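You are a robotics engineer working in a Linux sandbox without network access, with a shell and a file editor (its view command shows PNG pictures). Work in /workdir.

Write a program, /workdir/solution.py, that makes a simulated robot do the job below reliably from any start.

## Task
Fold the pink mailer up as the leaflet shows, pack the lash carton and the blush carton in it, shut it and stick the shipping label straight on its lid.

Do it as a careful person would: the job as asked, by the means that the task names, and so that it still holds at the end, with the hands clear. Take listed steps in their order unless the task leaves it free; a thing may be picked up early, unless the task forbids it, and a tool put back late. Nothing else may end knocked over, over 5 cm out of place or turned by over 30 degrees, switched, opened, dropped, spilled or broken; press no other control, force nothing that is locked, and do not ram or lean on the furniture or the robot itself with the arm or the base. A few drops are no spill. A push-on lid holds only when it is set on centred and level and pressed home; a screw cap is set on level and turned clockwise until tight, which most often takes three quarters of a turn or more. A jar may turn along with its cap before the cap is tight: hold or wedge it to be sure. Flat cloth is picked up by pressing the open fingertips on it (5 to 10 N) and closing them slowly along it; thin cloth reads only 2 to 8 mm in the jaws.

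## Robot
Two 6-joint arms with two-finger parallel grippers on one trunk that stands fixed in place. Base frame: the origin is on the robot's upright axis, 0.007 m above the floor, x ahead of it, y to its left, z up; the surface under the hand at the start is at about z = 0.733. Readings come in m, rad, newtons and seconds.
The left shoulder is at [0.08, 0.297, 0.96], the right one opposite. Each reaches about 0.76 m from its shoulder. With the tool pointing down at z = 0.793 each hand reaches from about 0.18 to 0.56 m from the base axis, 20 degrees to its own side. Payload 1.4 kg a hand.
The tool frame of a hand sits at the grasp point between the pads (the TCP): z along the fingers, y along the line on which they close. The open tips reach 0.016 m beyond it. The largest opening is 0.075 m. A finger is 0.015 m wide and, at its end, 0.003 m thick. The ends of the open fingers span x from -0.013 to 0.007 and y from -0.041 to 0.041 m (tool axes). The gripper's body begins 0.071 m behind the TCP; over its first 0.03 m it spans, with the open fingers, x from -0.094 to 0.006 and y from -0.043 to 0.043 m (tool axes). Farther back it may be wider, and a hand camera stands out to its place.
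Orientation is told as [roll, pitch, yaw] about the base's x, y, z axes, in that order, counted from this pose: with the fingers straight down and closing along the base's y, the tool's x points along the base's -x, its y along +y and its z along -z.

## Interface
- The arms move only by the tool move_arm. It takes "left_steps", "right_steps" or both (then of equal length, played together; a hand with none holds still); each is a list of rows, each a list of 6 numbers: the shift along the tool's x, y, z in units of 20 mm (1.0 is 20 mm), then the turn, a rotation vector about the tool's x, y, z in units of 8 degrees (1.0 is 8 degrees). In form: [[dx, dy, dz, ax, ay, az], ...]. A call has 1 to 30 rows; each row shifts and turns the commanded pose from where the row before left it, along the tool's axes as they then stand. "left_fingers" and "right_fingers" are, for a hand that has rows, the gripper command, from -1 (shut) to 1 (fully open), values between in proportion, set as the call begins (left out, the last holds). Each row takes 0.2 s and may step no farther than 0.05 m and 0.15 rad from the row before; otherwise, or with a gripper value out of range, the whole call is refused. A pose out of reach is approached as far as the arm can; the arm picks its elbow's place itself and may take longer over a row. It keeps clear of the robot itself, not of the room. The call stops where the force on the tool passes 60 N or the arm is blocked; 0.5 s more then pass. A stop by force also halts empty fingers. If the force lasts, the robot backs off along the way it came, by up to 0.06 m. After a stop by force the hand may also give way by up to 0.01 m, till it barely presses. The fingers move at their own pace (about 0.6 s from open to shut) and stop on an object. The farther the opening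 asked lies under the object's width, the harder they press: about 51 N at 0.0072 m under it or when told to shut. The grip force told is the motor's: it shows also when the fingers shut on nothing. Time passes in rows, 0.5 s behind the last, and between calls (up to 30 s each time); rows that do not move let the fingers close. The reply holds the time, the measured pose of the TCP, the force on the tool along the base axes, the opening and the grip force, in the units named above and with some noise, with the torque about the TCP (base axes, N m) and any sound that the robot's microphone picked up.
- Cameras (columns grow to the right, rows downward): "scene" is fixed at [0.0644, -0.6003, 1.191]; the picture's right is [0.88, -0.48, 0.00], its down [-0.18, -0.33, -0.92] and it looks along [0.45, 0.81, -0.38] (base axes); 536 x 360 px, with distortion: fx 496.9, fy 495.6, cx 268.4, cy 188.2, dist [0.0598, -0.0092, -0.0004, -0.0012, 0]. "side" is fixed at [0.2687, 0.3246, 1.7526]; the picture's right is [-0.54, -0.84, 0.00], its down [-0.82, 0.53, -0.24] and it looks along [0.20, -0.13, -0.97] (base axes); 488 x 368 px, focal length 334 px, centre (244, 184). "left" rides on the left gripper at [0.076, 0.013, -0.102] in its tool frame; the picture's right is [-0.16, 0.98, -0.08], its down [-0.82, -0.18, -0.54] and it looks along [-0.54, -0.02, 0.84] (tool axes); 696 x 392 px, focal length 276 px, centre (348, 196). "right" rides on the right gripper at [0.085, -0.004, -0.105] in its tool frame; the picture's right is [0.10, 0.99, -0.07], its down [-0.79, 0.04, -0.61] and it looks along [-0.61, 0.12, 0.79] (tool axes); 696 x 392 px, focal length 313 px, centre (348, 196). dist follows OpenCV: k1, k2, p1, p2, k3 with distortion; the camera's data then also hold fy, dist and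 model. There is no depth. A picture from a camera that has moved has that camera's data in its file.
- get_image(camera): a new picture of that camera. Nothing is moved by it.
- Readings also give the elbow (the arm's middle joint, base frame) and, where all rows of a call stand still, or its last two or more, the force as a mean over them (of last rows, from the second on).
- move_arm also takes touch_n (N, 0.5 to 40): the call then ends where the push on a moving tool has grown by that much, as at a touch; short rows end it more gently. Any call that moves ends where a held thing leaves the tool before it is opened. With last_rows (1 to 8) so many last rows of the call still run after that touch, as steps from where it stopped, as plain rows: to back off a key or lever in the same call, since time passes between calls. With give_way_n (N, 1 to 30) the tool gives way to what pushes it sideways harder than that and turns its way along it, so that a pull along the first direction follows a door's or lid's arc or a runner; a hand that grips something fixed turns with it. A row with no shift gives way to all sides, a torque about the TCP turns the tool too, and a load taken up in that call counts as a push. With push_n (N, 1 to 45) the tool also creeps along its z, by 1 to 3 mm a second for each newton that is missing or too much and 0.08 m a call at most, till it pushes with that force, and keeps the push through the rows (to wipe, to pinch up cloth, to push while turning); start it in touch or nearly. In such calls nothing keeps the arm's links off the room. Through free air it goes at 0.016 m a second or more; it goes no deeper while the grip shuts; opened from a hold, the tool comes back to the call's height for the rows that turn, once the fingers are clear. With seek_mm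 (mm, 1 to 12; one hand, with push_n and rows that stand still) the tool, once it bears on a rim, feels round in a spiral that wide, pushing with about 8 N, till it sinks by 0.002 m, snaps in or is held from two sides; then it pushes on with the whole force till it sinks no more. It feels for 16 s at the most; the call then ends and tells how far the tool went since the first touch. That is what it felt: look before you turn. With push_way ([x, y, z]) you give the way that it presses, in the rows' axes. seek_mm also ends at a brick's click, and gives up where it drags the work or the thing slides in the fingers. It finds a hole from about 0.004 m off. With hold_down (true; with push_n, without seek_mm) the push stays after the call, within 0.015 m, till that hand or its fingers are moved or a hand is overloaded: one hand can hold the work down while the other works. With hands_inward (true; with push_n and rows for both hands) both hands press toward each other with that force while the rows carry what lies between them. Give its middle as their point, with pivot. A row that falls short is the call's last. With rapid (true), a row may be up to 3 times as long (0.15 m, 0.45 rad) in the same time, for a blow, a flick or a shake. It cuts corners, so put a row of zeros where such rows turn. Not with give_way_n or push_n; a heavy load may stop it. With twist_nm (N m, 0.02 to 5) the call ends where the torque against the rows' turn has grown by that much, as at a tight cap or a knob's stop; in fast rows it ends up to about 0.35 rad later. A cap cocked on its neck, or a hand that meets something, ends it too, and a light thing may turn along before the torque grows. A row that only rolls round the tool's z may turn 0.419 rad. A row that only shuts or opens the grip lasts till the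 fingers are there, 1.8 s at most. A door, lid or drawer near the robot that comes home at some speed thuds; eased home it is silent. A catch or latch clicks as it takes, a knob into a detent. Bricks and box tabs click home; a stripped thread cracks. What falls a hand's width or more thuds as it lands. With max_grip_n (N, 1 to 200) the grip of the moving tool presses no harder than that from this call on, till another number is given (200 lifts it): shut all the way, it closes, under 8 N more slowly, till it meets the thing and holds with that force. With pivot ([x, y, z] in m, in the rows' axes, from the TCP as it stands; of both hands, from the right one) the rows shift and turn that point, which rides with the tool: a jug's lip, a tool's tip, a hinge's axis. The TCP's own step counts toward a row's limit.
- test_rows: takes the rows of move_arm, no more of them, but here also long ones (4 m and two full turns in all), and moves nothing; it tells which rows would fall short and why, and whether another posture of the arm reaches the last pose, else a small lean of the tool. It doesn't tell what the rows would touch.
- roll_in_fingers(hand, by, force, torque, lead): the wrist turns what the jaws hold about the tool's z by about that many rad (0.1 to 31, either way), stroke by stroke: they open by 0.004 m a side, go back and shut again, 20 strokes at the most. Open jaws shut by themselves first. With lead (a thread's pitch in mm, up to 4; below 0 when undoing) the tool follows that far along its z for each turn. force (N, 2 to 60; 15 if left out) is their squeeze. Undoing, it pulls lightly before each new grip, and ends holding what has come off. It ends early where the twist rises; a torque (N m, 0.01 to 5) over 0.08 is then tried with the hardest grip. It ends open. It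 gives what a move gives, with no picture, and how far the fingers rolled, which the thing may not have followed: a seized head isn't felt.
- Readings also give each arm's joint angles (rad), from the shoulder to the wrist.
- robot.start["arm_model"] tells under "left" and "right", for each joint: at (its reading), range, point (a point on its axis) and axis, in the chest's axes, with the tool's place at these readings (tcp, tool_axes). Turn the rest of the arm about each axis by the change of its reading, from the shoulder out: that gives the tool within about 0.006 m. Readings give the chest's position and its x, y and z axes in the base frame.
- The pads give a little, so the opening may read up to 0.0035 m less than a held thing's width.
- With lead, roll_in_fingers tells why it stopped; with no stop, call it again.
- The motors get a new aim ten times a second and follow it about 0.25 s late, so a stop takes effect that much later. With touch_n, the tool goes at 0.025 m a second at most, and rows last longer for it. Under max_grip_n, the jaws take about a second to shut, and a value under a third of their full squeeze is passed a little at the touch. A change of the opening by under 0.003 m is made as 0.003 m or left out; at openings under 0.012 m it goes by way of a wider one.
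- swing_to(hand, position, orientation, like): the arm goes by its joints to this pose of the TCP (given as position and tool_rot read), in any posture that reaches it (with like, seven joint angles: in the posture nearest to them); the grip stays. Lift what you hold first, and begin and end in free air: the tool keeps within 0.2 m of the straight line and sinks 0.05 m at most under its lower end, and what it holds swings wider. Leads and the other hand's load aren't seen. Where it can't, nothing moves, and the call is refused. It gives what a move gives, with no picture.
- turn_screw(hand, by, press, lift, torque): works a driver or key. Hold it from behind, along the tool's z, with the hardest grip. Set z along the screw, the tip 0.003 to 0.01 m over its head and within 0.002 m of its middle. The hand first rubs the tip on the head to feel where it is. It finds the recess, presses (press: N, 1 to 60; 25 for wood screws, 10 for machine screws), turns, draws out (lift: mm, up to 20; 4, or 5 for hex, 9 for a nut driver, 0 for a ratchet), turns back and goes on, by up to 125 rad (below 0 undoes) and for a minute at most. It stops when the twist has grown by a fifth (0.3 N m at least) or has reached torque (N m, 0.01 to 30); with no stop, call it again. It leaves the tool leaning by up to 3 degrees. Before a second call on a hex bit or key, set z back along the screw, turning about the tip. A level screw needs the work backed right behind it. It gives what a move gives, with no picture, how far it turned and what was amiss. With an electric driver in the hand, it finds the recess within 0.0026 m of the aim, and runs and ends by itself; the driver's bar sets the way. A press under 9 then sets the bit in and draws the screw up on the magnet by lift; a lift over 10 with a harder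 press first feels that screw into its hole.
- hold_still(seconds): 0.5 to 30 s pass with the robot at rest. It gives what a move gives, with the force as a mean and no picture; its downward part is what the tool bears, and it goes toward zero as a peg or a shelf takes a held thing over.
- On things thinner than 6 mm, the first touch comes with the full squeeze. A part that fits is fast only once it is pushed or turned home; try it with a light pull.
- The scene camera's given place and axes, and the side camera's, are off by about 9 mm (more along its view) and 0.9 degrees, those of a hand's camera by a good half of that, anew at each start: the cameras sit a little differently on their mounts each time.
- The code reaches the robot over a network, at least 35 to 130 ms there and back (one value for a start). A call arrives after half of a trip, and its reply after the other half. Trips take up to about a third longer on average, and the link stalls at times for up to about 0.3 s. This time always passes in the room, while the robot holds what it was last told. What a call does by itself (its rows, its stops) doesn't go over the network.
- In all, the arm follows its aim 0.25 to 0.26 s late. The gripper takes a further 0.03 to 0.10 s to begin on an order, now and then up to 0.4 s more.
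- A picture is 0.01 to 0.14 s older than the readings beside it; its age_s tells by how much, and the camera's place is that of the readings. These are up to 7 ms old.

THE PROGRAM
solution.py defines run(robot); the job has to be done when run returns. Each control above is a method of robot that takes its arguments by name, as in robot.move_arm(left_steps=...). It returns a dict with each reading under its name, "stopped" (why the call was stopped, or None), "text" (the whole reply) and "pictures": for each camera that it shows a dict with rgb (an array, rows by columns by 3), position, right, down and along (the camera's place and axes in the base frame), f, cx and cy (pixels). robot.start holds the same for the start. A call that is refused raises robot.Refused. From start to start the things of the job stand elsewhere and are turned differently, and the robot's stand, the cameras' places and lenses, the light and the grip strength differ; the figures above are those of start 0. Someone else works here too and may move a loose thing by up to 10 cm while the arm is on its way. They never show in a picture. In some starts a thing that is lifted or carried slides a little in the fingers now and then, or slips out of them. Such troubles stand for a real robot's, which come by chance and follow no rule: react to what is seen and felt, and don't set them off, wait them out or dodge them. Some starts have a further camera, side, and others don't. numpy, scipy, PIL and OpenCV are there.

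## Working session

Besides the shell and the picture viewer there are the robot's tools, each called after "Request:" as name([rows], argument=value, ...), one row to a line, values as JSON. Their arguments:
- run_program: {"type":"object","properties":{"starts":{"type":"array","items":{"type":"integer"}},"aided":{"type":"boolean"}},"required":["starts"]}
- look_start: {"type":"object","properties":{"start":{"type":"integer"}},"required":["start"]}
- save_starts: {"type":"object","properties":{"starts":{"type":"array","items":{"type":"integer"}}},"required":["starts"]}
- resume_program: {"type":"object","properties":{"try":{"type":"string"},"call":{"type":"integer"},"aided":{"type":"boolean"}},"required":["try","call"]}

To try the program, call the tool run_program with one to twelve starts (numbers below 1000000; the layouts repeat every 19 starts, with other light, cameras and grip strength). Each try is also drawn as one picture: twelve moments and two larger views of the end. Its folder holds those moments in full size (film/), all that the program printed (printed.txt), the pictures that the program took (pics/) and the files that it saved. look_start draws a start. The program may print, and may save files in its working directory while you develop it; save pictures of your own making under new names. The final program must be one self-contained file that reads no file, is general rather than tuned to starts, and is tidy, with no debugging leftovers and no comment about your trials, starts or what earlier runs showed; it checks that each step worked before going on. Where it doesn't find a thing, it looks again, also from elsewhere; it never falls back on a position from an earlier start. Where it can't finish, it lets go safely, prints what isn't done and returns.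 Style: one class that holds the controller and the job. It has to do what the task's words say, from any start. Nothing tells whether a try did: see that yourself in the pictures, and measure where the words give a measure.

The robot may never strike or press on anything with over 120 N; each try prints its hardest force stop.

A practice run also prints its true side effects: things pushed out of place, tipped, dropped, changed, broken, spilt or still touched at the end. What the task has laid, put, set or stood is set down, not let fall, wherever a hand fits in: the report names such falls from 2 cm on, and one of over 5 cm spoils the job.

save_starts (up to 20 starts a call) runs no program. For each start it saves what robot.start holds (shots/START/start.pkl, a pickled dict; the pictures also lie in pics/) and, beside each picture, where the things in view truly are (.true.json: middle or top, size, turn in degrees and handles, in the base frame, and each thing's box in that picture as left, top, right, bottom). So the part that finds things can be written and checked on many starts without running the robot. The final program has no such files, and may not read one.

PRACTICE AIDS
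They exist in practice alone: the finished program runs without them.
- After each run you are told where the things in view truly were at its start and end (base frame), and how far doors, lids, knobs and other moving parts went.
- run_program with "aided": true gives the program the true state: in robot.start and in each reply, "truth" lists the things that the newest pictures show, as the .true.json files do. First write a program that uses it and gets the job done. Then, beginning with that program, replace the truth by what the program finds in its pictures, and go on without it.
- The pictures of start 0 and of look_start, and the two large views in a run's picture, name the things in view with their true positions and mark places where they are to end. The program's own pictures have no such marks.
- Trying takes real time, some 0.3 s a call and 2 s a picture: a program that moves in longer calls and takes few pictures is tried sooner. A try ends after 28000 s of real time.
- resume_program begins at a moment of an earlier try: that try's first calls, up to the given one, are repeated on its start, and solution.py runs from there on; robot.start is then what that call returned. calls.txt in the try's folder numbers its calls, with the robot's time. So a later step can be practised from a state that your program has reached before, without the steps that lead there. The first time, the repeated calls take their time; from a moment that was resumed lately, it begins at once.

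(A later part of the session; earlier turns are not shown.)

```bash
cd /workdir && cat src/f_lid.py src/f_pack.py src/g_label.py; cat dev/devlib.py dev/e10.py dev/chain.py
```

```text
    # ---------------------------------------------------------------- the lid

    def aside(self, hand):
        """A path point beside the tray from which the hand can go in clear of the open lid."""
        return self.near(hand, (-180, -50, 120), slant(40, 0), (-1, -0.4, 0))

    def turned(self, hand):
        """A path point beside the tray, half way round from aside to the hand's pose at the wing."""
        return self.near(hand, (-190, 20, 130), slant(45, 0))

    def behind_wing(self, hand, lid, angle, push=0, gap=3, radius=41, width=66, y=168, pitch=0.0):
        """The path point at which a hand's open jaws are astride the wing, with the rear finger on its outside."""
        frame = self.panel("left wing", lid=lid + 2.5 * push * np.cos(angle * DEG), wing=angle)
        force = frame[:3, :3] @ [-push * max(0, 0.4 - angle / 200) * (radius > 0), 0, push]
        return self.near(hand, carry(frame, (-87.2 - radius, y + angle / 12, -gap)), slant(42, 0) + [0, pitch, 0], (1, 0, 0), force, (0, width / 2, 0))

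    def raise_lid(self, hand):
        """Pushes the lid upright from behind."""
        lid = self.angles["lid"]
        point = lambda angle, push, gap, radius=-12: self.behind_wing(hand, angle, 0, push, gap, radius, y=190, pitch=0.15)
        self.move(fingers={hand: 66}, speed=200, **{hand: [self.turned(hand), point(lid, 0, 22, 70), point(lid, 0, 22)]}); status(self, "at", hand)
        self.move(speed=100, **{hand: [point(lid / 2, 3, 3), point(0, 4, 3), point(7, 4, 3)]}); status(self, "pushed", hand)
        self.move(**{hand: [point(0, 0, 20), point(0, 0, 22, 80)]}); status(self, "off", hand)

    def fold_wing(self, hand):
        """Pushes a wing round with one finger and squeezes it on the lid, so that it springs back to square."""
        point = lambda *args: self.behind_wing(hand, self.angles["lid"], *args)
        self.move(fingers={hand: 66}, speed=200, **{hand: [self.turned(hand), point(0, 0, 22, 85), point(0, 0, 20)]}); status(self, "at", hand); snap(self, "t")
        self.move(speed=100, **{hand: [point(a, 4) for a in (15, 40, 65, 90)]}); status(self, 90, hand); snap(self, "t")
        self.move(speed=100, **{hand: [point(a, 3) for a in (115, 135)]}); status(self, 135, hand); snap(self, "t f")
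        self.move(fingers={hand: 0}, squeeze=200, **{hand: [point(a, 0, 2, 38, w) for a, w in ((135, 50), (145, 26), (170, 10), (170, 10))]}); status(self, 170, hand); snap(self, "t")
        self.move(fingers={hand: 66}, **{hand: [point(170, 0, 2, 38, 10), point(150, 0, 2, 34, 36), point(120, 0, 2, 34, 66), point(80, 0, 40, 34, 66), self.turned(hand), self.aside(hand)]}); status(self, "off", hand)

    def fold_tuck(self, hand):
        def point(angle, lid, back=0):
            along = slant(90, -65)
            return self.near(hand, (-55, 258, CARD / 2) - back * along, along, (-1, 0, 0), on=self.panel("tuck", lid=lid, tuck=angle))
        lid = self.angles["lid"]
        self.move(fingers={hand: 36}, speed=200, **{hand: [self.near(hand, (-170, 10, 220), slant(35, 10), (-1, 0, 0)), self.near(hand, (-115, carry(self.panel("lid"), (0, 270, 0))[1], 215), slant(30, 0), (-1, 0, 0)), point(0, lid)]}); status(self, "at", hand)
        self.grip(hand)
        self.move(**{hand: [point(a, -5) for a in (20, 45, 70, 92)]}); status(self, 90, hand)
        self.move(**{hand: [point(70, -3), point(45, 0)]}); status(self, 45, hand)
        self.move(fingers={hand: 36}, **{hand: [point(45, 0, back) for back in (0, 0, 50)]}); status(self, "off", hand)
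        self.angles.update(lid=0, tuck=44)

    def shut_lid(self, hand):
        """Takes the corner of lid and tuck between the jaws, swings it in behind the front wall and presses the lid home."""
        def point(panel, radius, lid, tuck, pitch, width, press, gap=0, push=0):
            place = carry(self.panel(panel, lid=lid, tuck=tuck), (-20, 229.2 + radius, -gap))
            return self.near(hand, place, slant(pitch, 90) + [0.42, 0, 0], (-1, 0, 0), (0, push * O('tp', 1), -press), (0, np.sign(radius) * width / 2, 0))
        on_tuck = lambda lid, tuck, pitch, press, push=0, gap=0: point("tuck", 46, lid, tuck, pitch, 66, press, gap, push)
        on_lid = lambda lid, pitch, width, press, gap=0: point("lid", -34, lid, 0, pitch, width, press, gap)
        other, lid, tuck = OTHER[hand], self.angles["lid"], self.angles["tuck"]
        behind = lambda x=-55, y=64.5, z=40, push=0: self.near(other, (x, y, z), slant(42, 0), push=(0, -push * O('bp', 1), 0))
        self.move(fingers={other: 0}, speed=200, **{other: [behind(-150, 75, 80), behind(y=75), behind()]})
        self.settle(other); status(self, "behind", other)
        self.move(fingers={hand: 66}, **{hand: [point("tuck", 75, lid, tuck, 25, 66, 0, 20), on_tuck(lid, tuck, 20, 0, gap=12)]}); self.settle(hand); status(self, "over", hand)
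        self.move(speed=80, **{hand: [on_tuck(6, 55, 15, 2), on_tuck(8, 72, 10, 4, 0.5), on_tuck(6, 88, 5, 6, 2.2)], other: [behind(), behind(), behind(push=0.8)]}); status(self, 88, hand)
        self.move(speed=80, **{hand: [on_tuck(5, 100, -3, 6.5, 3), on_tuck(5, 112, -8, 6.5, 3)], other: [behind(push=1.2)]}); status(self, "bent", hand); snap(self, "L", 1.2, (0, 0, 120))
        self.move(fingers={hand: 44}, squeeze=200, **{hand: [on_lid(10, -10, 44, 3)] * 2, other: [behind()]}); status(self, "grip", hand); snap(self, "L", 1.2, (0, 0, 120))
        self.move(speed=80, **{hand: [on_lid(a, a - 20, 44, 5) for a in (20, 35, 50)]}); status(self, 50, hand); snap(self, "L", 1.2, (0, 0, 120))
        self.move(speed=80, **{hand: [on_lid(a, a - 20, 44, 5) for a in (60, 68)]}); status(self, 68, hand); snap(self, "L", 1.2, (0, 0, 120))
        self.move(fingers={hand: 48}, **{hand: [on_lid(70, 12, 48, 4.5)]}); status(self, 70, hand); snap(self, "L", 1.2, (0, 0, 120))
        self.move(fingers={hand: 70}, **{hand: [on_lid(72, 0, 70, 4.5)]}); status(self, 72, hand); snap(self, "L", 1.2, (0, 0, 120))
        self.move(speed=60, **{hand: [on_lid(91, 10, 70, 8)]}); status(self, "shut", hand)
        self.note(self.robot.hold_still(seconds=7)); status(self, "held", hand)
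        self.move(**{hand: [on_lid(91, 10, 70, 0, gap) for gap in (0, 70)]}); status(self, "off", hand)


    # ---------------------------------------------------------------- the cartons

    def on_carton(self, frame, grasp, up=0, press=0):
        """The path point for the left hand that has a carton in its jaws; grasp tells its lean and place along it."""
        return spot(frame, (grasp[1], 0, 8 + up), aimed(slant(grasp[0], 0), (-1, 0, 0)), (0, 0, -press))

    def choose_grasp(self, name):
        """The carton's frame, turned so that the fingers lean along its x, and the grasp that suits the arm best."""
        frame, size = self.cartons[name]
        other, other_size = self.cartons["blush" if name == "lash" else "lash"]

        def merit(option):
            turned, (lean, along), short = option
            fingers = np.c_[carry(turned, [(along, side * (size[1] / 2 + 15), 0) for side in (-1, 1)]), [8, 8]]
            return (min(self.ease("left", *(self.on_carton(*option[:2], up) for up in (0, 40))),
                        15 + block_gap(fingers, other, np.r_[other_size / 2, 20])) - abs(lean - 18) / 2 - short)

        return max(((frame @ level_pose(0, 0, 0, yaw * DEG), (lean, 8 - short - 0.55 * (size[0] - size[1])), short)
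                    for yaw in range(0, 360, 180 if name == "lash" else 90)
                    for lean in range(0, 49, 6) for short in (0, 16)), key=merit)[:2]

    def pick_carton(self, name):
        """Lifts a carton a little off the table; gives the grasp, or None if the jaws don't hold it."""
        size = self.find_carton(name)[1]
        frame, grasp = self.choose_grasp(name)
        self.move(fingers={"left": min(75, size[1] + 24)}, speed=200, left=[self.on_carton(frame, grasp, up) for up in (50, 25)])
        self.settle("left", within=2); status(self, f"over {grasp}", "left")
        self.move(speed=80, left=[self.on_carton(frame, grasp)])
        self.grip("left", 8); status(self, "grip", "left")
        if not self.holds(name):
            self.move(fingers={"left": 75}, left=[self.on_carton(frame, grasp)] * 3)
        self.move(left=[self.on_carton(frame, grasp, 32)]); status(self, "up", "left")
        return grasp if self.holds(name) else None

    def holds(self, name):
        return -9 < self.opening("left") - self.cartons[name][1][1] < 7

    def set_carton_down(self, name, frame, grasp, way):
        """Carries the held carton along path points and sets it down at a frame; tells whether it stayed in the jaws."""
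        for point in way:
            self.move(left=[point])
            if not self.holds(name):
                self.cartons[name] = (pose((*self.tip("left")[:2, 3], self.table)), self.cartons[name][1])
                return False
        self.move(speed=40, left=[self.on_carton(frame, grasp, 2), self.on_carton(frame, grasp, 0, 1)]); status(self, "down", "left")
        self.cartons[name] = (frame, self.cartons[name][1])
        self.move(fingers={"left": self.opening("left") + 10}, left=[self.on_carton(frame, grasp, up) for up in (0, 0, 0, 85)])
        return True

    def park_carton(self, name, grasp):
        """Sets the held carton down where it is out of the way and easy to take again."""
        size, here = self.cartons[name][1], self.tip("left")[:3, 3]

        def merit(frame):
            points = self.on_carton(frame, grasp), self.on_carton(frame, (18, grasp[1]))
            return min(self.room_for(name, frame, size), self.ease("left", *points)) - np.linalg.norm(frame[:3, 3] - here) / 100

        frame = max((level_pose(x, y, self.table, np.arctan2(y - 300, x - 60))
                     for x in range(280, 620, 20) for y in range(240, 620, 20)), key=merit)
        return self.set_carton_down(name, frame, grasp, [self.on_carton(frame, grasp, 32)])

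    def clear_room(self):
        """Moves the cartons that lie where the blank is going to be."""
        for _ in range(5):
            name = min(CARTONS, key=lambda key: self.room_for(key, *self.cartons[key]))
            if self.room_for(name, *self.cartons[name]) > -12:
                break
            grasp = self.pick_carton(name)
            if grasp:
                self.park_carton(name, grasp)

    def pack_carton(self, name, x, slide):
        """Lays a carton in the tray at x, coming in by slide farther left; tells whether it got there."""
        grasp = self.pick_carton(name)
        if grasp and grasp[0] > 24:
            self.park_carton(name, grasp)
        if not grasp or grasp[0] > 24:
            return False
        way = [self.on_carton(self.box @ pose((*place, CARD)), grasp, up) for *place, up in (
            (-220, -10, 40), (-170, -10, 78), (x - slide, 2, 78), (x - slide, 2, 6))]
        packed = self.set_carton_down(name, self.box @ pose((x, 2, CARD)), grasp, way)
        self.move(speed=200, left=[self.shifted("left", (0, 0, max(0, 95 - self.place_of("left")[2]))), way[1]])
        return packed

    # ---------------------------------------------------------------- the label

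    def on_label(self, frame, dip, rake, back=0, up=0):
        """The path point at which the right hand has the label's near end between its jaws."""
        tilt = turn(0, -dip * DEG)
        return spot(frame, (0, -29.5 - back, up), aimed(tilt @ slant(90, 90 + rake), tilt @ slant(90, rake)))

    def on_top(self, x, y, up, press=0):
        return self.near("left", (x, y, LID_TOP + up), slant(25, 0), (-1, 0, 0), (0, 0, -press))

    def take_label(self):
        """Pinches the label's free end and peels it off the feeder; gives its frame on the lid and the grasp's rake."""
        self.find_label()

        def merit(option):
            lid, dip, rake = option
            points = [self.on_label(self.label, dip, rake, 28), self.on_label(lid, 18, rake, 22, 4)]
            return min(self.ease("right", *points), 12) - (dip + abs(rake)) / 6

        lid, dip, rake = max(((self.box @ level_pose(0, 0, LID_TOP, yaw), dip, rake) for yaw in (0, np.pi)
                              for dip in (25, 35, 45, 55) for rake in range(-60, 61, 15)), key=merit)
        point = lambda *args: self.on_label(self.label, dip, rake, *args)
        self.move(fingers={"right": 26}, speed=200, right=[point(20, 75), point(30, 40), point(28)])
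        self.settle("right"); status(self, f"before {dip} {rake} {merit((lid, dip, rake)):.0f}", "right")
        self.move(speed=60, right=[point()])
        self.settle("right", within=2)
        self.grip("right"); status(self, "grip", "right")
        self.move(speed=60, right=[point(10, 70)])
        return lid, rake

    def lay_label(self, lid, rake):
        """Lines the held label up over the lid by the left camera, lays it on and presses it down."""
        point = lambda *args: self.on_label(lid, 18, rake, *args)
        self.move(speed=120, right=[point(0, 70), point(-2, 40)])
        self.move(fingers={"left": 75}, speed=200, left=[self.near("left", (x, 20, 165), slant(8, 0), (-1, 0, 0)) for x in (-200, -28)])
        self.settle("right"); status(self, "above", "right")
        self.look("left")
        self.move(fingers={"left": 0}, speed=50, right=[point(-2, 26), point(1, 14), point(3, 4)], left=[self.goal["left"]]); status(self, "down", "right")
        self.move(speed=100, left=[self.on_top(0, 15 * np.sign(lid[0, 1]), *step) for step in ((15,), (0,), (0, 8), (0, 8))]); status(self, "press", "left", "right")
        self.move(fingers={"right": 14}, speed=40, right=[point(3, 8)] * 3 + [point(24, 9)]); status(self, "out", "right")
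        self.move(right=[(pose((0, -aside, 0)) @ point(24, up)[0], SLACK) for aside, up in ((40, 30), (110, 80), (230, 90))]); status(self, "away", "right")
        self.move(speed=100, left=[self.on_top(0, 15 * np.sign(lid[0, 1]), up) for up in (0, 12)] + [
            self.on_top(x, y, *step) for x, y in ((0, -10), (-14, -30), (20, -30), (20, 30), (-14, 30))
            for step in ((12,), (0,), (0, 6), (0, 6), (0,), (12,))]); status(self, "dabbed", "left")

# ======================= development only =======================
import pickle, time, os, sys, traceback
np.set_printoptions(precision=1,suppress=True,linewidth=220)
_f=None; _p=print
def dprint(*a,**k):
    global _f
    if not os.path.basename(os.getcwd())[:3].isdigit(): return _p(*a,**k)
    if _f is None: _f=open('out.txt','w')
    _p(*a,**k,file=_f,flush=True)
class Rec:
    def __init__(s,robot):
        s.rep=None; s.opt={}; s.r=robot; s.start=robot.start; s.Refused=robot.Refused; s.log=[('start',{},robot.start,None)]; s.job=None; s.n=0; s.T={}; s.upd(robot.start)
    def upd(s,r):
        s.fresh={t['name']:t for t in r.get('truth') or []}; s.T.update(s.fresh)
    def __getattr__(s,name):
        def f(**k):
            r=getattr(s.r,name)(**k); s.n+=1; s.upd(r); q=dict(r); q['n']=s.n
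            if q.get('pictures') and not s.rep: q['pictures']={c:{**p,'rgb':cv2.imencode('.png',p['rgb'])[1]} for c,p in q['pictures'].items()}
            s.log.append((name,k,q,pickle.dumps({a:getattr(s.job,a,None) for a in('aim','goal','box','angles')}) if s.job else None))
            e=[l for l in r['text'].split('\n') if l and not l.startswith(('left_','right_','chest','time','taken')) and 'joints allow' not in l]
            if e and name!='test_rows': dprint('   !',s.n,r.get('time'),e)
            return r
        return f
    def save(s): pickle.dump(s.log,open('log.pkl','wb'))
TRUE_NAME={k:'pink mailer '+{'front':'front wall','back':'back wall','tuck':'tuck flap'}.get(k,k).replace('outer','outer wall').replace('inner','inner wall').replace('top','wall top').replace('wing','lid wing') for k in PANELS if k!='floor'}
def true_angles(T): return {k:T[n]['now'] for k,n in TRUE_NAME.items() if n in T}
BENT={}
def bent(j,h,g):
    a=np.linalg.norm(to_rotvec(g[:3,:3]))/DEG
    if a>2: BENT[h[0]]=max(BENT.get(h[0],0),round(a))
def snap(j,*a,**k):
    if j.robot.rep: j.robot.rep.snap(*a,**k)
def short(n): return ''.join(w[0] for w in n.split()[2:])
def true_box(T):
    m=T['pink mailer']; y=m['yaw']*DEG
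    for n in('outer wall',):
        a,b=T.get('pink mailer right '+n),T.get('pink mailer left '+n)
        if a and b and 'pivot' in a: d=np.array(a['pivot'])-b['pivot']; y=np.arctan2(d[1],d[0])
    return level_pose(*(np.array(m['centre'])*1e3-[0,0,1.35]),y)
def status(j,tag='',*hands):
    R=j.robot; s=f'[{R.n} {j.reading["time"]}] {tag}'
    for h in hands: s+=f' {h[0]}{(j.box[:3,:3].T@(j.tip(h)-j.goal[h][0])[:3,3]).round()+0} F{(j.box[:3,:3].T@j.force(h)).round()} w{j.opening(h):.1f}'
    if 'pink mailer' in R.fresh and j.box is not None:
        d=invert(j.box)@getattr(j,'gauge',BASE)@true_box(R.fresh); s+=f' box{d[:3,3].round()} {yaw_of(d)/DEG:.0f}'+(f' tilt{R.fresh["pink mailer"]["tilt"]}' if R.fresh["pink mailer"]["tilt"] else '')
    s+=' '+' '.join(f"{short(n)}={t['now']:.0f}" for n,t in sorted(R.fresh.items()) if 'now' in t and abs(t['now'])>2.5)
    if BENT: s+=f' BENT{BENT}'; BENT.clear()
    if R.rep: s+=' | '+' '.join(f'{k}:{f:.0f}'.replace(' ','_') for k,f in R.rep.touch.items() if f>.3); R.rep.touch={}
    dprint(s.replace('.  ',' ').replace('. ',' ').replace('.]',']').replace('  ',' '))
def keep(j,tag):
    d={k:v for k,v in j.__dict__.items() if k not in('robot',)}; d['reading']={k:v for k,v in d['reading'].items() if k!='pictures'}
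    if j.robot.rep: return j.robot.opt.get('nokeep') or pickle.dump((j.robot.rep.state(),d),open(f'/workdir/st/{tag}.pkl','wb'))
    pickle.dump((j.robot.n,tag,d),open(f'state_{j.robot.n}_{tag}.pkl','wb')); dprint('== state',j.robot.n,tag)
def make_job(robot):
    """fresh job, or the kept state that matches a resumed moment"""
    import glob
    R=Rec(robot)
    if robot.start.get('time',1)==0: j=MailerJob(R); R.job=j; return j,None
    st=robot.start; late=st['text'].startswith('taken')
    if late: st=robot.hold_still(seconds=.5)
    for f in sorted(glob.glob('/workdir/runs/*/state_*.pkl'),reverse=True):
        n,tag,d=pickle.load(open(f,'rb')); r=d['reading']
        if f.split('/')[-2].split('_')[1]==os.getcwd().split('_')[-1] and abs(r['time']-st['time'])<.25+3*late and all(np.abs(np.array(r[k])-st[k]).max()<.003 for k in('left_position','right_position')):
            j=MailerJob.__new__(MailerJob); j.__dict__.update(d); upgrade(j); j.robot=R; j.reading=st; R.job=j; R.n=n; dprint('resumed',f); return j,tag
    raise Exception('no state '+str({k:v for k,v in st.items() if k in ('time','left_position','right_position')}))
def rpy(r,p,y): return Rotation.from_euler('xyz',[r,p,y],degrees=True).as_matrix()@DOWN
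def run(robot):
    j,tag=make_job(robot)
    try: experiment(j,tag)
    except Exception: dprint(' <'.join(f'{f.name}:{f.lineno}' for f in traceback.extract_tb(sys.exc_info()[2])[:0:-1]),repr(sys.exc_info()[1])[:150])
    finally: j.robot.save()
def replay(run):
    """job (from the run's or its parent's kept state) and its views"""
    import glob
    L=pickle.load(open(run+'/log.pkl','rb')); fs=sorted(glob.glob(run+'/state_*.pkl'),key=lambda f:int(f.split('state_')[1].split('_')[0]))
    first=open(run+'/out.txt').readline()
    if first.startswith('resumed'): fs=[first.split()[1]]
    j=MailerJob.__new__(MailerJob); j.__dict__.update(pickle.load(open(fs[0],'rb'))[2]); V=[]; T={}
    for name,k,r,st in L:
        if 'left_position' in r: j.reading=r
        if st: j.__dict__.update(pickle.loads(st))
        fresh={t['name']:t for t in r.get('truth') or []}; T={**T,**fresh}
        if name=='get_image':
            c=k['camera']; v=dict(r['pictures'][c],name=c,n=r['n'],T=T,fresh=fresh,reading=j.reading,box=j.box,angles=getattr(j,'angles',None)); v['rgb']=cv2.imdecode(v['rgb'],1)
            if c in SIDE: v.update(joints=j.read_joints(c),eye=j.tool(c)@j.mount[c])
            else: v['eye']=j.fixed_eye[c]
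            V.append(v)
    return j,V,L
def dirn(lean,az): return np.array([np.sin(lean*DEG)*np.cos(az*DEG),np.sin(lean*DEG)*np.sin(az*DEG),-np.cos(lean*DEG)])
def upgrade(j):
    if not hasattr(j,'load'): j.load={h:SLACK for h in SIDE}; j.goal={h:(g[0],SLACK) for h,g in j.goal.items()}
def contacts(j):
    import mujoco
    r=j.robot.rep; f=np.zeros(6); o=[]
    for i in range(r.d.ncon):
        mujoco.mj_contactForce(r.m,r.d,i,f); a,b=sorted(r.gn[x] for x in r.d.contact.geom[i])
        if f[0]>.2 and (a[1]!='.' or 1): o.append(f'{a}/{b}{carry(invert(j.box),r.d.contact.pos[i]*1e3).round()}{j.box[:3,:3].T@r.d.contact.frame[i].reshape(3,3).T@f[:3]}')
    dprint('      ',*o)
OPT={}
def O(k,v): return OPT.get(k,v)
def moments(j):
    r=j.robot.rep; d=r.d; m=r.m
    dprint({k:(round(d.qfrc_passive[m.jnt_dofadr[r.j[i]]],2),round(d.qpos[r.q[i]]/DEG),round(r.peak[i]/DEG)) for i,k in enumerate(r.names) if k in('back','lid','front','left wing')})
    for i,h in enumerate(SIDE): dprint(h,j.read_joints(h)/DEG,np.round(d.actuator_force[8*i:8*i+6]*10),j.trim[h]/DEG)
def relocate(j):
    for c in ([*j.fixed_eye,*SIDE] if not j.robot.rep else ['scene']): j.look(c)
    j.look('side' if 'side' in j.fixed_eye else 'scene'); status(j,'seen'); j.box=j.gauge@true_box(j.robot.T); j.box[2,3]=j.table; j.angles.update(true_angles(j.robot.T))
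def true_pose(j,n):
    t=j.robot.T[n]; return j.gauge@level_pose(*np.array(t['centre'])*1e3,t['yaw']*DEG)
def cartons(j,rel=True):
    j.look('side' if 'side' in j.fixed_eye else 'scene')
    for n in('lash carton','blush carton','shipping label'):
        F=(invert(j.gauge@true_box(j.robot.T)) if rel else BASE)@true_pose(j,n); dprint('   ',n,F[:3,3].round(),round(yaw_of(F)/DEG),j.robot.T[n]['tilt'],end='')
    dprint()
CORNER={1:(257,559,4),2:(385,634,-12),3:(213,540,9),6:(375,487,-11),8:(197,513,14),12:(463,549,-15),17:(404,635,-11),18:(397,494,-10)}
def fake(j):
    def fc(self,n):
        F=true_pose(self,n+' carton'); F[2,3]=self.table; self.look_from(left=self.pointing('left',F[:3,3],95)); self.cartons[n]=F,np.array(self.robot.T[n+' carton']['size'][:2])*1e3; return self.cartons[n]
    MailerJob.find_carton=fc; MailerJob.find_label=lambda s:s.look_from(right=s.pointing('right',s.label[:3,3],80))
    if j.corner is None:
        j.label=true_pose(j,'shipping label'); j.middle=np.clip(j.box[1,3],-100,100); x,y,a=CORNER.get(int(j.robot.opt.get('n',9)),(200,680,0)); j.corner=level_pose(x,y,j.table,a*DEG)
        for n in CARTONS: F=true_pose(j,n+' carton'); F[2,3]=j.table; j.cartons[n]=F,np.array(j.robot.T[n+' carton']['size'][:2])*1e3
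def until(j,action,done,tries=3):
    for i in range(tries):
        action(); relocate(j)
        if done(): return
        dprint('RETRY')
    raise RuntimeError('step failed')
def steps(j):
    A=j.angles
    ears=lambda h:[until(j,lambda:j.fold_ear(h,w),lambda:A[f'{h} {w} ear']>50) for w in('back','front')]
    def plan():
        j.find_label(); j.plan_places(); dprint({k:v[:2,3].round().tolist() for k,v in j.places.items()},j.corner[:2,3]); j.clear_room(); cartons(j,False)
    yield 'room',plan
    yield 'placed',j.bring_blank
    def front():
        j.move(speed=250,**{h:[j.stand_by(h)] for h in SIDE}); j.bend_back_wall(j.places['walls'])
    yield 'ajar',front
    yield 'front',j.raise_front_wall
    yield 'back',lambda:(j.raise_back_wall(),j.leave_front_wall('right'))
    for h in('right','left'):
        yield h[0]+'hold',lambda h=h:j.hold_front_wall(OTHER[h],j.places[h])
        yield h[0]+'ears',lambda h=h:(ears(h),A['back']<86 and j.right_back_wall(h))
        yield h[0]+'lift',lambda h=h:j.lift_side(h)
        yield h[0]+'side',lambda h=h:(j.roll_side(h),j.let_go(h,(0,-20,90),40))
        yield h[0]+'ridge',lambda h=h:(j.press_ridge(h),j.leave_front_wall(OTHER[h]))
    yield 'lash',lambda:(j.move(right=[j.near('right',(-260,-80,150),slant(20,25),slant(90,-120))]),any(j.pack_carton('lash',25,0) for _ in range(4)),cartons(j))
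    yield 'blush',lambda:(any(j.pack_carton('blush',-51,8) for _ in range(4)),cartons(j))
    yield 'wing1',lambda:(j.hold_front_wall('right',pose((O('lx',30),0,0))@j.places['left']),relocate(j),j.raise_lid('left'),relocate(j),j.fold_wing('left'),j.leave_front_wall('right'))
    yield 'wing2',lambda:(j.hold_front_wall('left'),j.fold_wing('right'))
    yield 'tuck',lambda:(j.fold_tuck('right'),j.leave_front_wall('left'))
    yield 'shut',lambda:(j.shut_lid('right'),j.move(speed=200,left=[j.shifted('left',(-40,10,0)),j.shifted('left',(-90,10,100)),j.stand_by('left')],right=[j.stand_by('right')]))
    yield 'label',lambda:(j.lay_label(*j.take_label()),j.move(speed=200,**{h:[j.stand_by(h)] for h in SIDE}),cartons(j))
def make_tray(j):
    j.move(speed=250,**{h:[j.stand_by(h)] for h in SIDE}); r=j.robot.rep
    for i,k in enumerate(r.names):
        if k not in('lid','tuck') and 'wing' not in k: r.d.qpos[r.q[i]]=np.pi/2; r.relax[i]=9
    r.play(.3); j.note(j.robot.hold_still(seconds=.5)); relocate(j); keep(j,'tray')
LOWB=[]
def experiment(j,tag):
    if j.robot.rep: fake(j)
    if tag is None:
        v=j.calibrate(); j.gauge=j.box@invert(true_box(j.robot.T)); j.look_round(v); keep(j,'cal'); tag='cal'
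    if j.robot.opt.get('tray'): make_tray(j); tag='lridge'
    todo=list(steps(j)); names=[t for t,_ in todo]
    for t,f in todo[names.index(tag)+1 if tag in names else 0:][:int(j.robot.opt.get('k',K))]:
        f(); t in ('front',) or relocate(j); keep(j,t); A=j.angles
        if not dict(back=A['back']>70,rlift=A['right outer']>28,llift=A['left outer']>28,rside=A['right inner']>80,lside=A['left inner']>80,shut=A['lid']>80).get(t,1): return dprint('FAILED',t)
        if j.robot.opt.get('low') and LOWB:
            B=np.array(LOWB); LOWB.clear(); dprint('LOW',t,*[(B[(B[:,:2]@d+B[:,3]).argmax()]).round() for d in unit([(1,-1),(1,0),(1,1),(.3,1)])])
```

```bash
cd /workdir; for r in runs/079* runs/080*; do echo $r; grep -h "shipping label" $r/out.txt | tail -1; done; cat last.sh s.sh f.sh m.sh; cat t66.py
```

```text
runs/079_start9
runs/080_start9
#!/bin/bash
cd /workdir; n=$(ls runs | tail -1 | cut -d_ -f1); for d in runs/${n}_*; do echo "## $d"; cat $d/out.txt; done; date
#!/bin/bash
# summary of the last real run
./last.sh | grep -E "^##|seen|!|Error|==|\{'flat|carton |$1" | tr -s ' ' | cut -c1-${W:-170} | sed -z 's/\n== state/ ==/g'
#!/bin/bash
# compact log filter
grep -v "\] seen" | sed -E 's/ F\[[^]]*\]//g; s/[LR]\.(tip|pad)>[a-z_]*:[0-9]+ ?//g; s/R.slider>right_top:[0-9]+//; s/ [rl](be|fe|iw|ow|wt)=(8[6-9]|9[0-4])//g; s/ l(be|fe)=(1.|2[0-5])\b//g' | tr -s ' ' | cut -c1-${W:-190}
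#!/bin/bash
cd /workdir; ./build.sh dev/e10.py dev/chain.py && python3 rep.py "$@" | sed 's/[LR].tip>floor:[12].//; s/box. *-*0 -*0 -*0. -*0//' | cut -c1-400
from t65 import *
import multiprocessing as mp
RANGE=lambda k:(-50,112) if 'ear' in k or k=='lid' else (-4,120)
def work(a):
    run,opt=a; lib.OPT.update(opt); j,G=moments_of('runs/'+run); rng=np.random.default_rng(1); prev=None; out=[]
    for g in G:
        if len(true_angles(g[0]['T']))<16: continue
        B,A,W=prep(j,[v for v in g if v['name']!='side']); P=prev or A; prev=A
        if g[0]['T']['pink mailer']['tilt']>4 or (P is not A and max(abs(P[k]-A[k]) for k in A)<3 and max(map(abs,A.values()))<5): continue
        free=[k for k in PANELS if abs(P[k]-A[k])>12 and not('ear' in k and abs(A[k])<25)]
        if len(free)>3: P=A; free=[]
        if A['back']>50: free=list(dict.fromkeys(['back','lid']+free))
        j.box=B@level_pose(*rng.normal(0,opt.get('sd',12),2),0,rng.normal(0,opt.get('sd',12)/3)*DEG); j.angles={**A,**{k:P[k]+rng.normal(0,4) for k in free}}; t=time.time()
        r=j.fit_mailer(W,free,opt.get('wide')); d=invert(B)@j.box; e=np.r_[d[:2,3],yaw_of(d)/DEG]; ea={k:j.angles[k]-A[k] for k in free}
        out.append((e,ea,f"{run[-9:]} {g[0]['n']} {e.round()} "+' '.join(f"{''.join(w[0] for w in k.split())}{A[k]:.0f}:{x:+.0f}" for k,x in ea.items())+f' neg{100*r:.0f}% {time.time()-t:.1f}s'))
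    return out
if __name__=='__main__':
    opt={a.split('=')[0]:float(a.split('=')[1]) for a in sys.argv[1:] if '=' in a}; runs=[a for a in sys.argv[1:] if '=' not in a] or ['094_start22','093_start22','093_start28','090_start26','089_start21','088_start19','089_start107']
    with mp.Pool(2) as p: R=sum(p.map(work,[(r,opt) for r in runs],1),[])
    for e,ea,s in R:
        if opt.get('all') or np.abs(e).max()>3.5 or max([0,*map(abs,ea.values())])>5: print(s.replace('.  ',' ').replace('. ',' ').replace('.]',']'))
    print(len(R),'rms',np.sqrt(np.mean([e**2 for e,*_ in R],0)),'angles median/90%',np.percentile([abs(x) for _,ea,_ in R for x in ea.values()],[50,90]))
```

```bash
cd /workdir && tail -25 runs/080_start9/out.txt | cut -c1-220; cat dev/e19.py; cat t60.py; ls runs/080_start9 | head -20; cat runs/080_start9/calls.txt | tail -30 | cut -c1-100
```

```text
resumed /workdir/runs/079_start9/state_235_over.pkl
[240 398.9] above r[ 1 -23 101] F[-0 -1 1] w0.1 bw=91 fw=89 liw=93 llw=96 low=90 lwt=87 l=92 riw=91 rlw=95 row=90 rwt=88 tf=88
     label [ 3.6  6.3 85.4] yaw 1 {'size': [0.06, 0.085, 0.0], 'tilt': 25, 'foot_top_z': [0.807, 0.841]} []
[242 400.0] touch r[ 1 -25 91] F[1 0 1] w0.1 bw=91 fw=89 liw=93 llw=96 low=90 lwt=87 l=92 riw=91 rlw=95 row=90 rwt=88 tf=88
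     label [ 3.6  6.3 79.4] yaw 1 {'size': [0.06, 0.085, 0.0], 'tilt': 19, 'foot_top_z': [0.805, 0.832]} []
[244 401.5] down r[ 0 -29 71] F[ 1 -0 3] w0.1 bw=91 fw=89 liw=93 llw=96 low=90 lwt=87 l=92 riw=91 rlw=95 row=90 rwt=88 tf=88
     label [ 2.7  4.2 68.4] yaw 1 {'size': [0.06, 0.085, 0.0], 'tilt': 3, 'foot_top_z': [0.802, 0.812]} []
[247 403.9] press l[ 1 12 71] F[-1 -1 12] w0.0 r[ 0 -29 71] F[ 1 0 -0] w0.1 box[ 0 -2 0] -0 bw=91 fw=89 liw=93 llw=96 low=90 lwt=87 l=92 riw=91 rlw=95 row=90 rwt=88 tf=88
     label [ 2.7  4.2 68.4] yaw 1 {'size': [0.06, 0.085, 0.0], 'tilt': 2, 'foot_top_z': [0.802, 0.812]} []
== state 247 pressed
[249 405.2] open r[ 0 -28 75] F[-0 1 -0] w14.1 box[ 0 -2 0] -0 bw=91 fw=89 liw=93 llw=96 low=90 lwt=87 l=91 riw=91 rlw=95 row=90 rwt=88 tf=88
     label [ 2.8  3.2 67.4] yaw 1 {'size': [0.06, 0.085, 0.0], 'tilt': 2, 'foot_top_z': [0.802, 0.81]} []
[252 406.8] out r[ -2 -52 76] F[-1 2 -1] w14.1 box[ 0 -2 0] -0 bw=91 fw=89 liw=93 llw=96 low=90 lwt=87 l=91 riw=91 rlw=95 row=90 rwt=88 tf=88
     label [ 2.8  3.2 64.4] yaw 1 {'size': [0.06, 0.085, 0.0], 'tilt': 2, 'foot_top_z': [0.801, 0.805]} []
   ! 254 408.0 ["right hand out of reach, approached as far as the arm can: row 2 (row 2: the arm would meet the robot's body; short by 0.012 m and 0.0 rad)"]
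send:433 <move:407 <experiment:1030 RuntimeError('a move fell short (out of reach)')
def lab(j,tag,*hands):
    j.look('scene'); t=j.robot.fresh.get('shipping label'); status(j,tag,*hands)
    if t:
        F=true_pose(j,'shipping label'); dprint('     label',carry(invert(j.box),F[:3,3]).round(1),'yaw %.0f'%(wrap(yaw_of(F)-yaw_of(j.box))/DEG),{k:v for k,v in t.items() if k not in('name','centre','box','yaw')},[n for n in j.robot.fresh if 'label' in n and n not in('shipping label','label feeder')])
def true_pose(j,n):
    t=j.robot.T[n]; return j.gauge@level_pose(*np.array(t['centre'])*1e3,t['yaw']*DEG)
def on_label(F,dip,rake,side,back=0,up=0,draw=0):
    R=turn(0,-dip*DEG); along=R@slant(90,90+rake)
    return spot(F,np.array([0,-29.5-back,up])-draw*along,aimed(along,side*R@slant(90,rake)))
def experiment(j,tag):
    L=j.box@pose((0,0,64.2)); 
    dab=lambda y,z,f=0,x=0:j.near('left',(x,y,64.2+z),slant(25,0),(-1,0,0),(0,0,-f))
    j.move(fingers={'left':0},speed=80,right=[on_label(L,18,0,1,-6,38)],left=[dab(20,60,x=-30)]); j.settle('right'); lab(j,'above','right')
    j.move(speed=50,right=[on_label(L,18,0,1,-6,26)]); lab(j,'touch','right')
    j.move(speed=50,right=[on_label(L,18,0,1,-2,14),on_label(L,18,0,1,0,4)]); lab(j,'down','right'); j.look('right')
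    j.move(speed=80,left=[dab(15,15),dab(15,0),dab(15,0,8),dab(15,0,8)]); lab(j,'press','left','right'); keep(j,'pressed')
    j.move(fingers={'right':14},right=[on_label(L,18,0,1,0,8)]*3); lab(j,'open','right'); j.look('right')
    j.move(speed=40,right=[on_label(L,18,0,1,25,9)]); lab(j,'out','right'); j.look('right')
    j.move(speed=80,right=[on_label(L,18,0,1,50,12)]); lab(j,'out2','right'); j.look('right')
    j.move(speed=80,left=[dab(15,0),dab(15,50)]); lab(j,'off','left'); j.look('right')
    j.move(speed=80,left=[dab(y,z,f) for y in(-10,-35,35) for z,f in((12,0),(0,0),(0,8),(0,8),(0,0),(12,0))]+[dab(0,100,x=30)]); lab(j,'dabbed','left'); j.look('right'); j.look('left'); keep(j,'dabbed')
import sys,glob,cv2,numpy as np
def sheet(run,cam,sel,name,cols=3,sc=.6):
    fs=sorted(glob.glob(f'runs/{run}/pics/*_{cam}.png'))[sel]; F=[]
    for f in fs:
        im=cv2.resize(cv2.imread(f),None,fx=sc,fy=sc,interpolation=cv2.INTER_AREA); cv2.putText(im,f.split('/')[-1],(3,14),0,.45,(0,255,0)); F.append(im)
    F+=[F[0]*0]*(-len(F)%cols); cv2.imwrite(name,np.vstack([np.hstack(F[i:i+cols]) for i in range(0,len(F),cols)]))
if __name__=='__main__':
    a=sys.argv; sheet(a[1],a[2],eval('np.s_['+a[3]+']'),a[4] if len(a)>4 else 'v/a.png')
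calls.txt
film
film.png
log.pkl
out.txt
pics
printed.txt
solution.py
state_247_pressed.pkl
226 385.9 s get_image
227 387.8 s move_arm
228 387.8 s get_image
229 387.9 s get_image
230 391.2 s move_arm
231 392.0 s move_arm
232 392.8 s move_arm
233 393.6 s move_arm
234 393.7 s get_image
235 393.8 s get_image
236 394.9 s hold_still
237 396.5 s move_arm
238 397.3 s move_arm
239 398.1 s move_arm
240 398.9 s move_arm
241 399.0 s get_image
242 400.0 s move_arm
243 400.1 s get_image
244 401.5 s move_arm
245 401.6 s get_image
246 401.6 s get_image
247 403.9 s move_arm
248 403.9 s get_image
249 405.2 s move_arm
250 405.3 s get_image
251 405.4 s get_image
252 406.8 s move_arm
253 406.9 s get_image
254 407.0 s get_image
255 408.0 s move_arm
```

```bash
cd /workdir && sed -i "s/O('g0', 0.25)/0.1/; s/O('eb', 1.5)/O('eb', 2)/; s/O('pm', 1.3)/1.3/; s/O('rw', 8)/16/; s/O('pw', 0.5)/0.5/" src/c_track.py && sed -i "s/if v\['name'\]!='side'\]/if v['name']!='side' or opt.get('side')]/" t66.py && ./b.sh 99 && for o in "" "side=1" "eb=1.5" "eb=2.5"; do echo "== $o"; OMP_NUM_THREADS=1 python3 t66.py $o | tail -1; done; cat t65.py | head -30; sed -n 1,200p rep.py | grep -n "get_image\|def \|class " | cut -c1-200
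```

```text
== 
45 rms [1.8 1.5 1.3] angles median/90% [1.4 8. ]
== side=1
45 rms [1.7 1.3 1.3] angles median/90% [1.4 6.1]
== eb=1.5
45 rms [2.1 1.5 1.3] angles median/90% [1.3 7.5]
== eb=2.5
45 rms [1.8 2.  1.3] angles median/90% [1.5 8.6]
from t64 import *
import lib,sys,time
def prep(j,g):
    T=g[0]['T']; B=j.gauge@true_box(T); B[2,3]=j.table; j.box=B; j.angles={**dict.fromkeys(PANELS,0.),**true_angles(T)}
    W=[]
    for v in g:
        j.reading=v['reading']
        if v['name'] in j.colours: W.append(j.evidence(v))
    return B,dict(j.angles),W
def overlay(j,v,B,A,im=None):
    im=v['rgb'].copy() if im is None else im
    for k,F in folded(A).items():
        c=np.array(PANELS[k][3]); p,d=project(v,carry(B@F,np.c_[c,np.full(len(c),1.35)]))
        if d.min()>10: cv2.polylines(im,[np.int32(p*16)],True,(0,255,0),1,cv2.LINE_AA,4)
    return im
if __name__=='__main__':
    rows=[]
    for run,i in(('093_start22',-4),('094_start22',-3),('093_start28',-4)):
        j,G=moments_of('runs/'+run); B,A,W=prep(j,G[i]); t=time.time(); print(j.agreement(W,B,A).round().tolist(),time.time()-t)
        rs=lambda im:cv2.resize(im,(int(im.shape[1]*240/im.shape[0]),240),interpolation=cv2.INTER_AREA)
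        rows.append(np.hstack([rs(overlay(j,v,B,A)) for v in W]))
        rows.append(np.hstack([rs(np.uint8(np.dstack([(p:=cv2.resize(v['pink'],None,fx=2,fy=2))*127+127,np.linalg.norm(v['edges'],axis=2)*255,p*60+60]))) for v in W]))
    w=max(r.shape[1] for r in rows); cv2.imwrite('v/a.png',np.vstack([np.pad(r,((0,0),(0,w-r.shape[1]),(0,0))) for r in rows])[...,::-1])
6:def prism(c,z0,z1): c=np.array(c,float); return np.r_[np.c_[c,np.full(len(c),z0)],np.c_[c,np.full(len(c),z1)]]
7:def box(x0,x1,y0,y1,z0,z1): return prism([(x0,y0),(x1,y0),(x1,y1),(x0,y1)],z0,z1)
8:def rod(a,b,r,r2=None):
12:def finger(s): return [np.array([(x,s*y,z) for z,xb,t in SEC[i:i+2] for x in(xb,6.5) for y in(1,t)]) for i in range(4)]+[box(-95,-58,s*.5,s*12,-56,-42),np.array([(x,s*y,z) for z,xb,t in((15.5,-5.5,
15:def parts(name):
24:def layout(n):
32:def draw(polys,eye,at,size=(520,400),f=700):
48:def colour(n): return (200,130,90) if n.startswith('L.') else (90,170,110) if n.startswith('R.') else (120,120,120) if 'feeder' in n else (40,140,250) if 'carton' in n else (120,200,250) if 'ear' i
50:def views(polys,B,which,zoom=1,at=(0,20,60)): return np.hstack([draw(polys,S.carry(B,VIEWS[w]),S.carry(B,at),(440,360),750*zoom) for w in which.split()])
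51:class Rep:
52:    class Refused(Exception): pass
53:    def __init__(s,n=9,mu=.9,muf=.5,jf=1.2,mut=.32,muc=.45,crease=.65,seed=0,err=0.,x=None,y=None,yaw=None,**k):
58:        def g(name,V,cls,extra=''):
62:        def panel(name,origin):
94:    def state(s): return pickle.dumps((s.d.qpos,s.d.ctrl,s.d.time,s.m.actuator_forcerange,s.m.eq_data,s.d.eq_active,[getattr(s,k) for k in s.KEYS]))
95:    def load(s,b):
97:    def play(s,t,to=None):
126:    def frame(s,name): b=s.d.body(name); return S.pose(b.xpos*1e3,b.xmat.reshape(3,3))
127:    def reply(s,text=''):
133:        def thing(n,F,p=(0,0,0)): return dict(name=n,centre=S.carry(F,p)/1e3,yaw=S.yaw_of(F)/D,tilt=round(np.arccos(min(1,F[2,2]))/D),size=s.T[n]['size'])
136:    def move_arm(s,max_grip_n=None,**k):
154:    def sound(s):
157:    def hold_still(s,seconds): s.play(seconds); return s.reply()
158:    def get_image(s,camera): return dict(text="",truth=s.reply()["truth"],pictures={camera:s.start['pictures'][camera]})
159:    def snap(s,which='bl',zoom=1,at=(0,20,60),tag=''):
163:def sheet(F,name,cols=3):
165:def trial(tag=None,**o):
```

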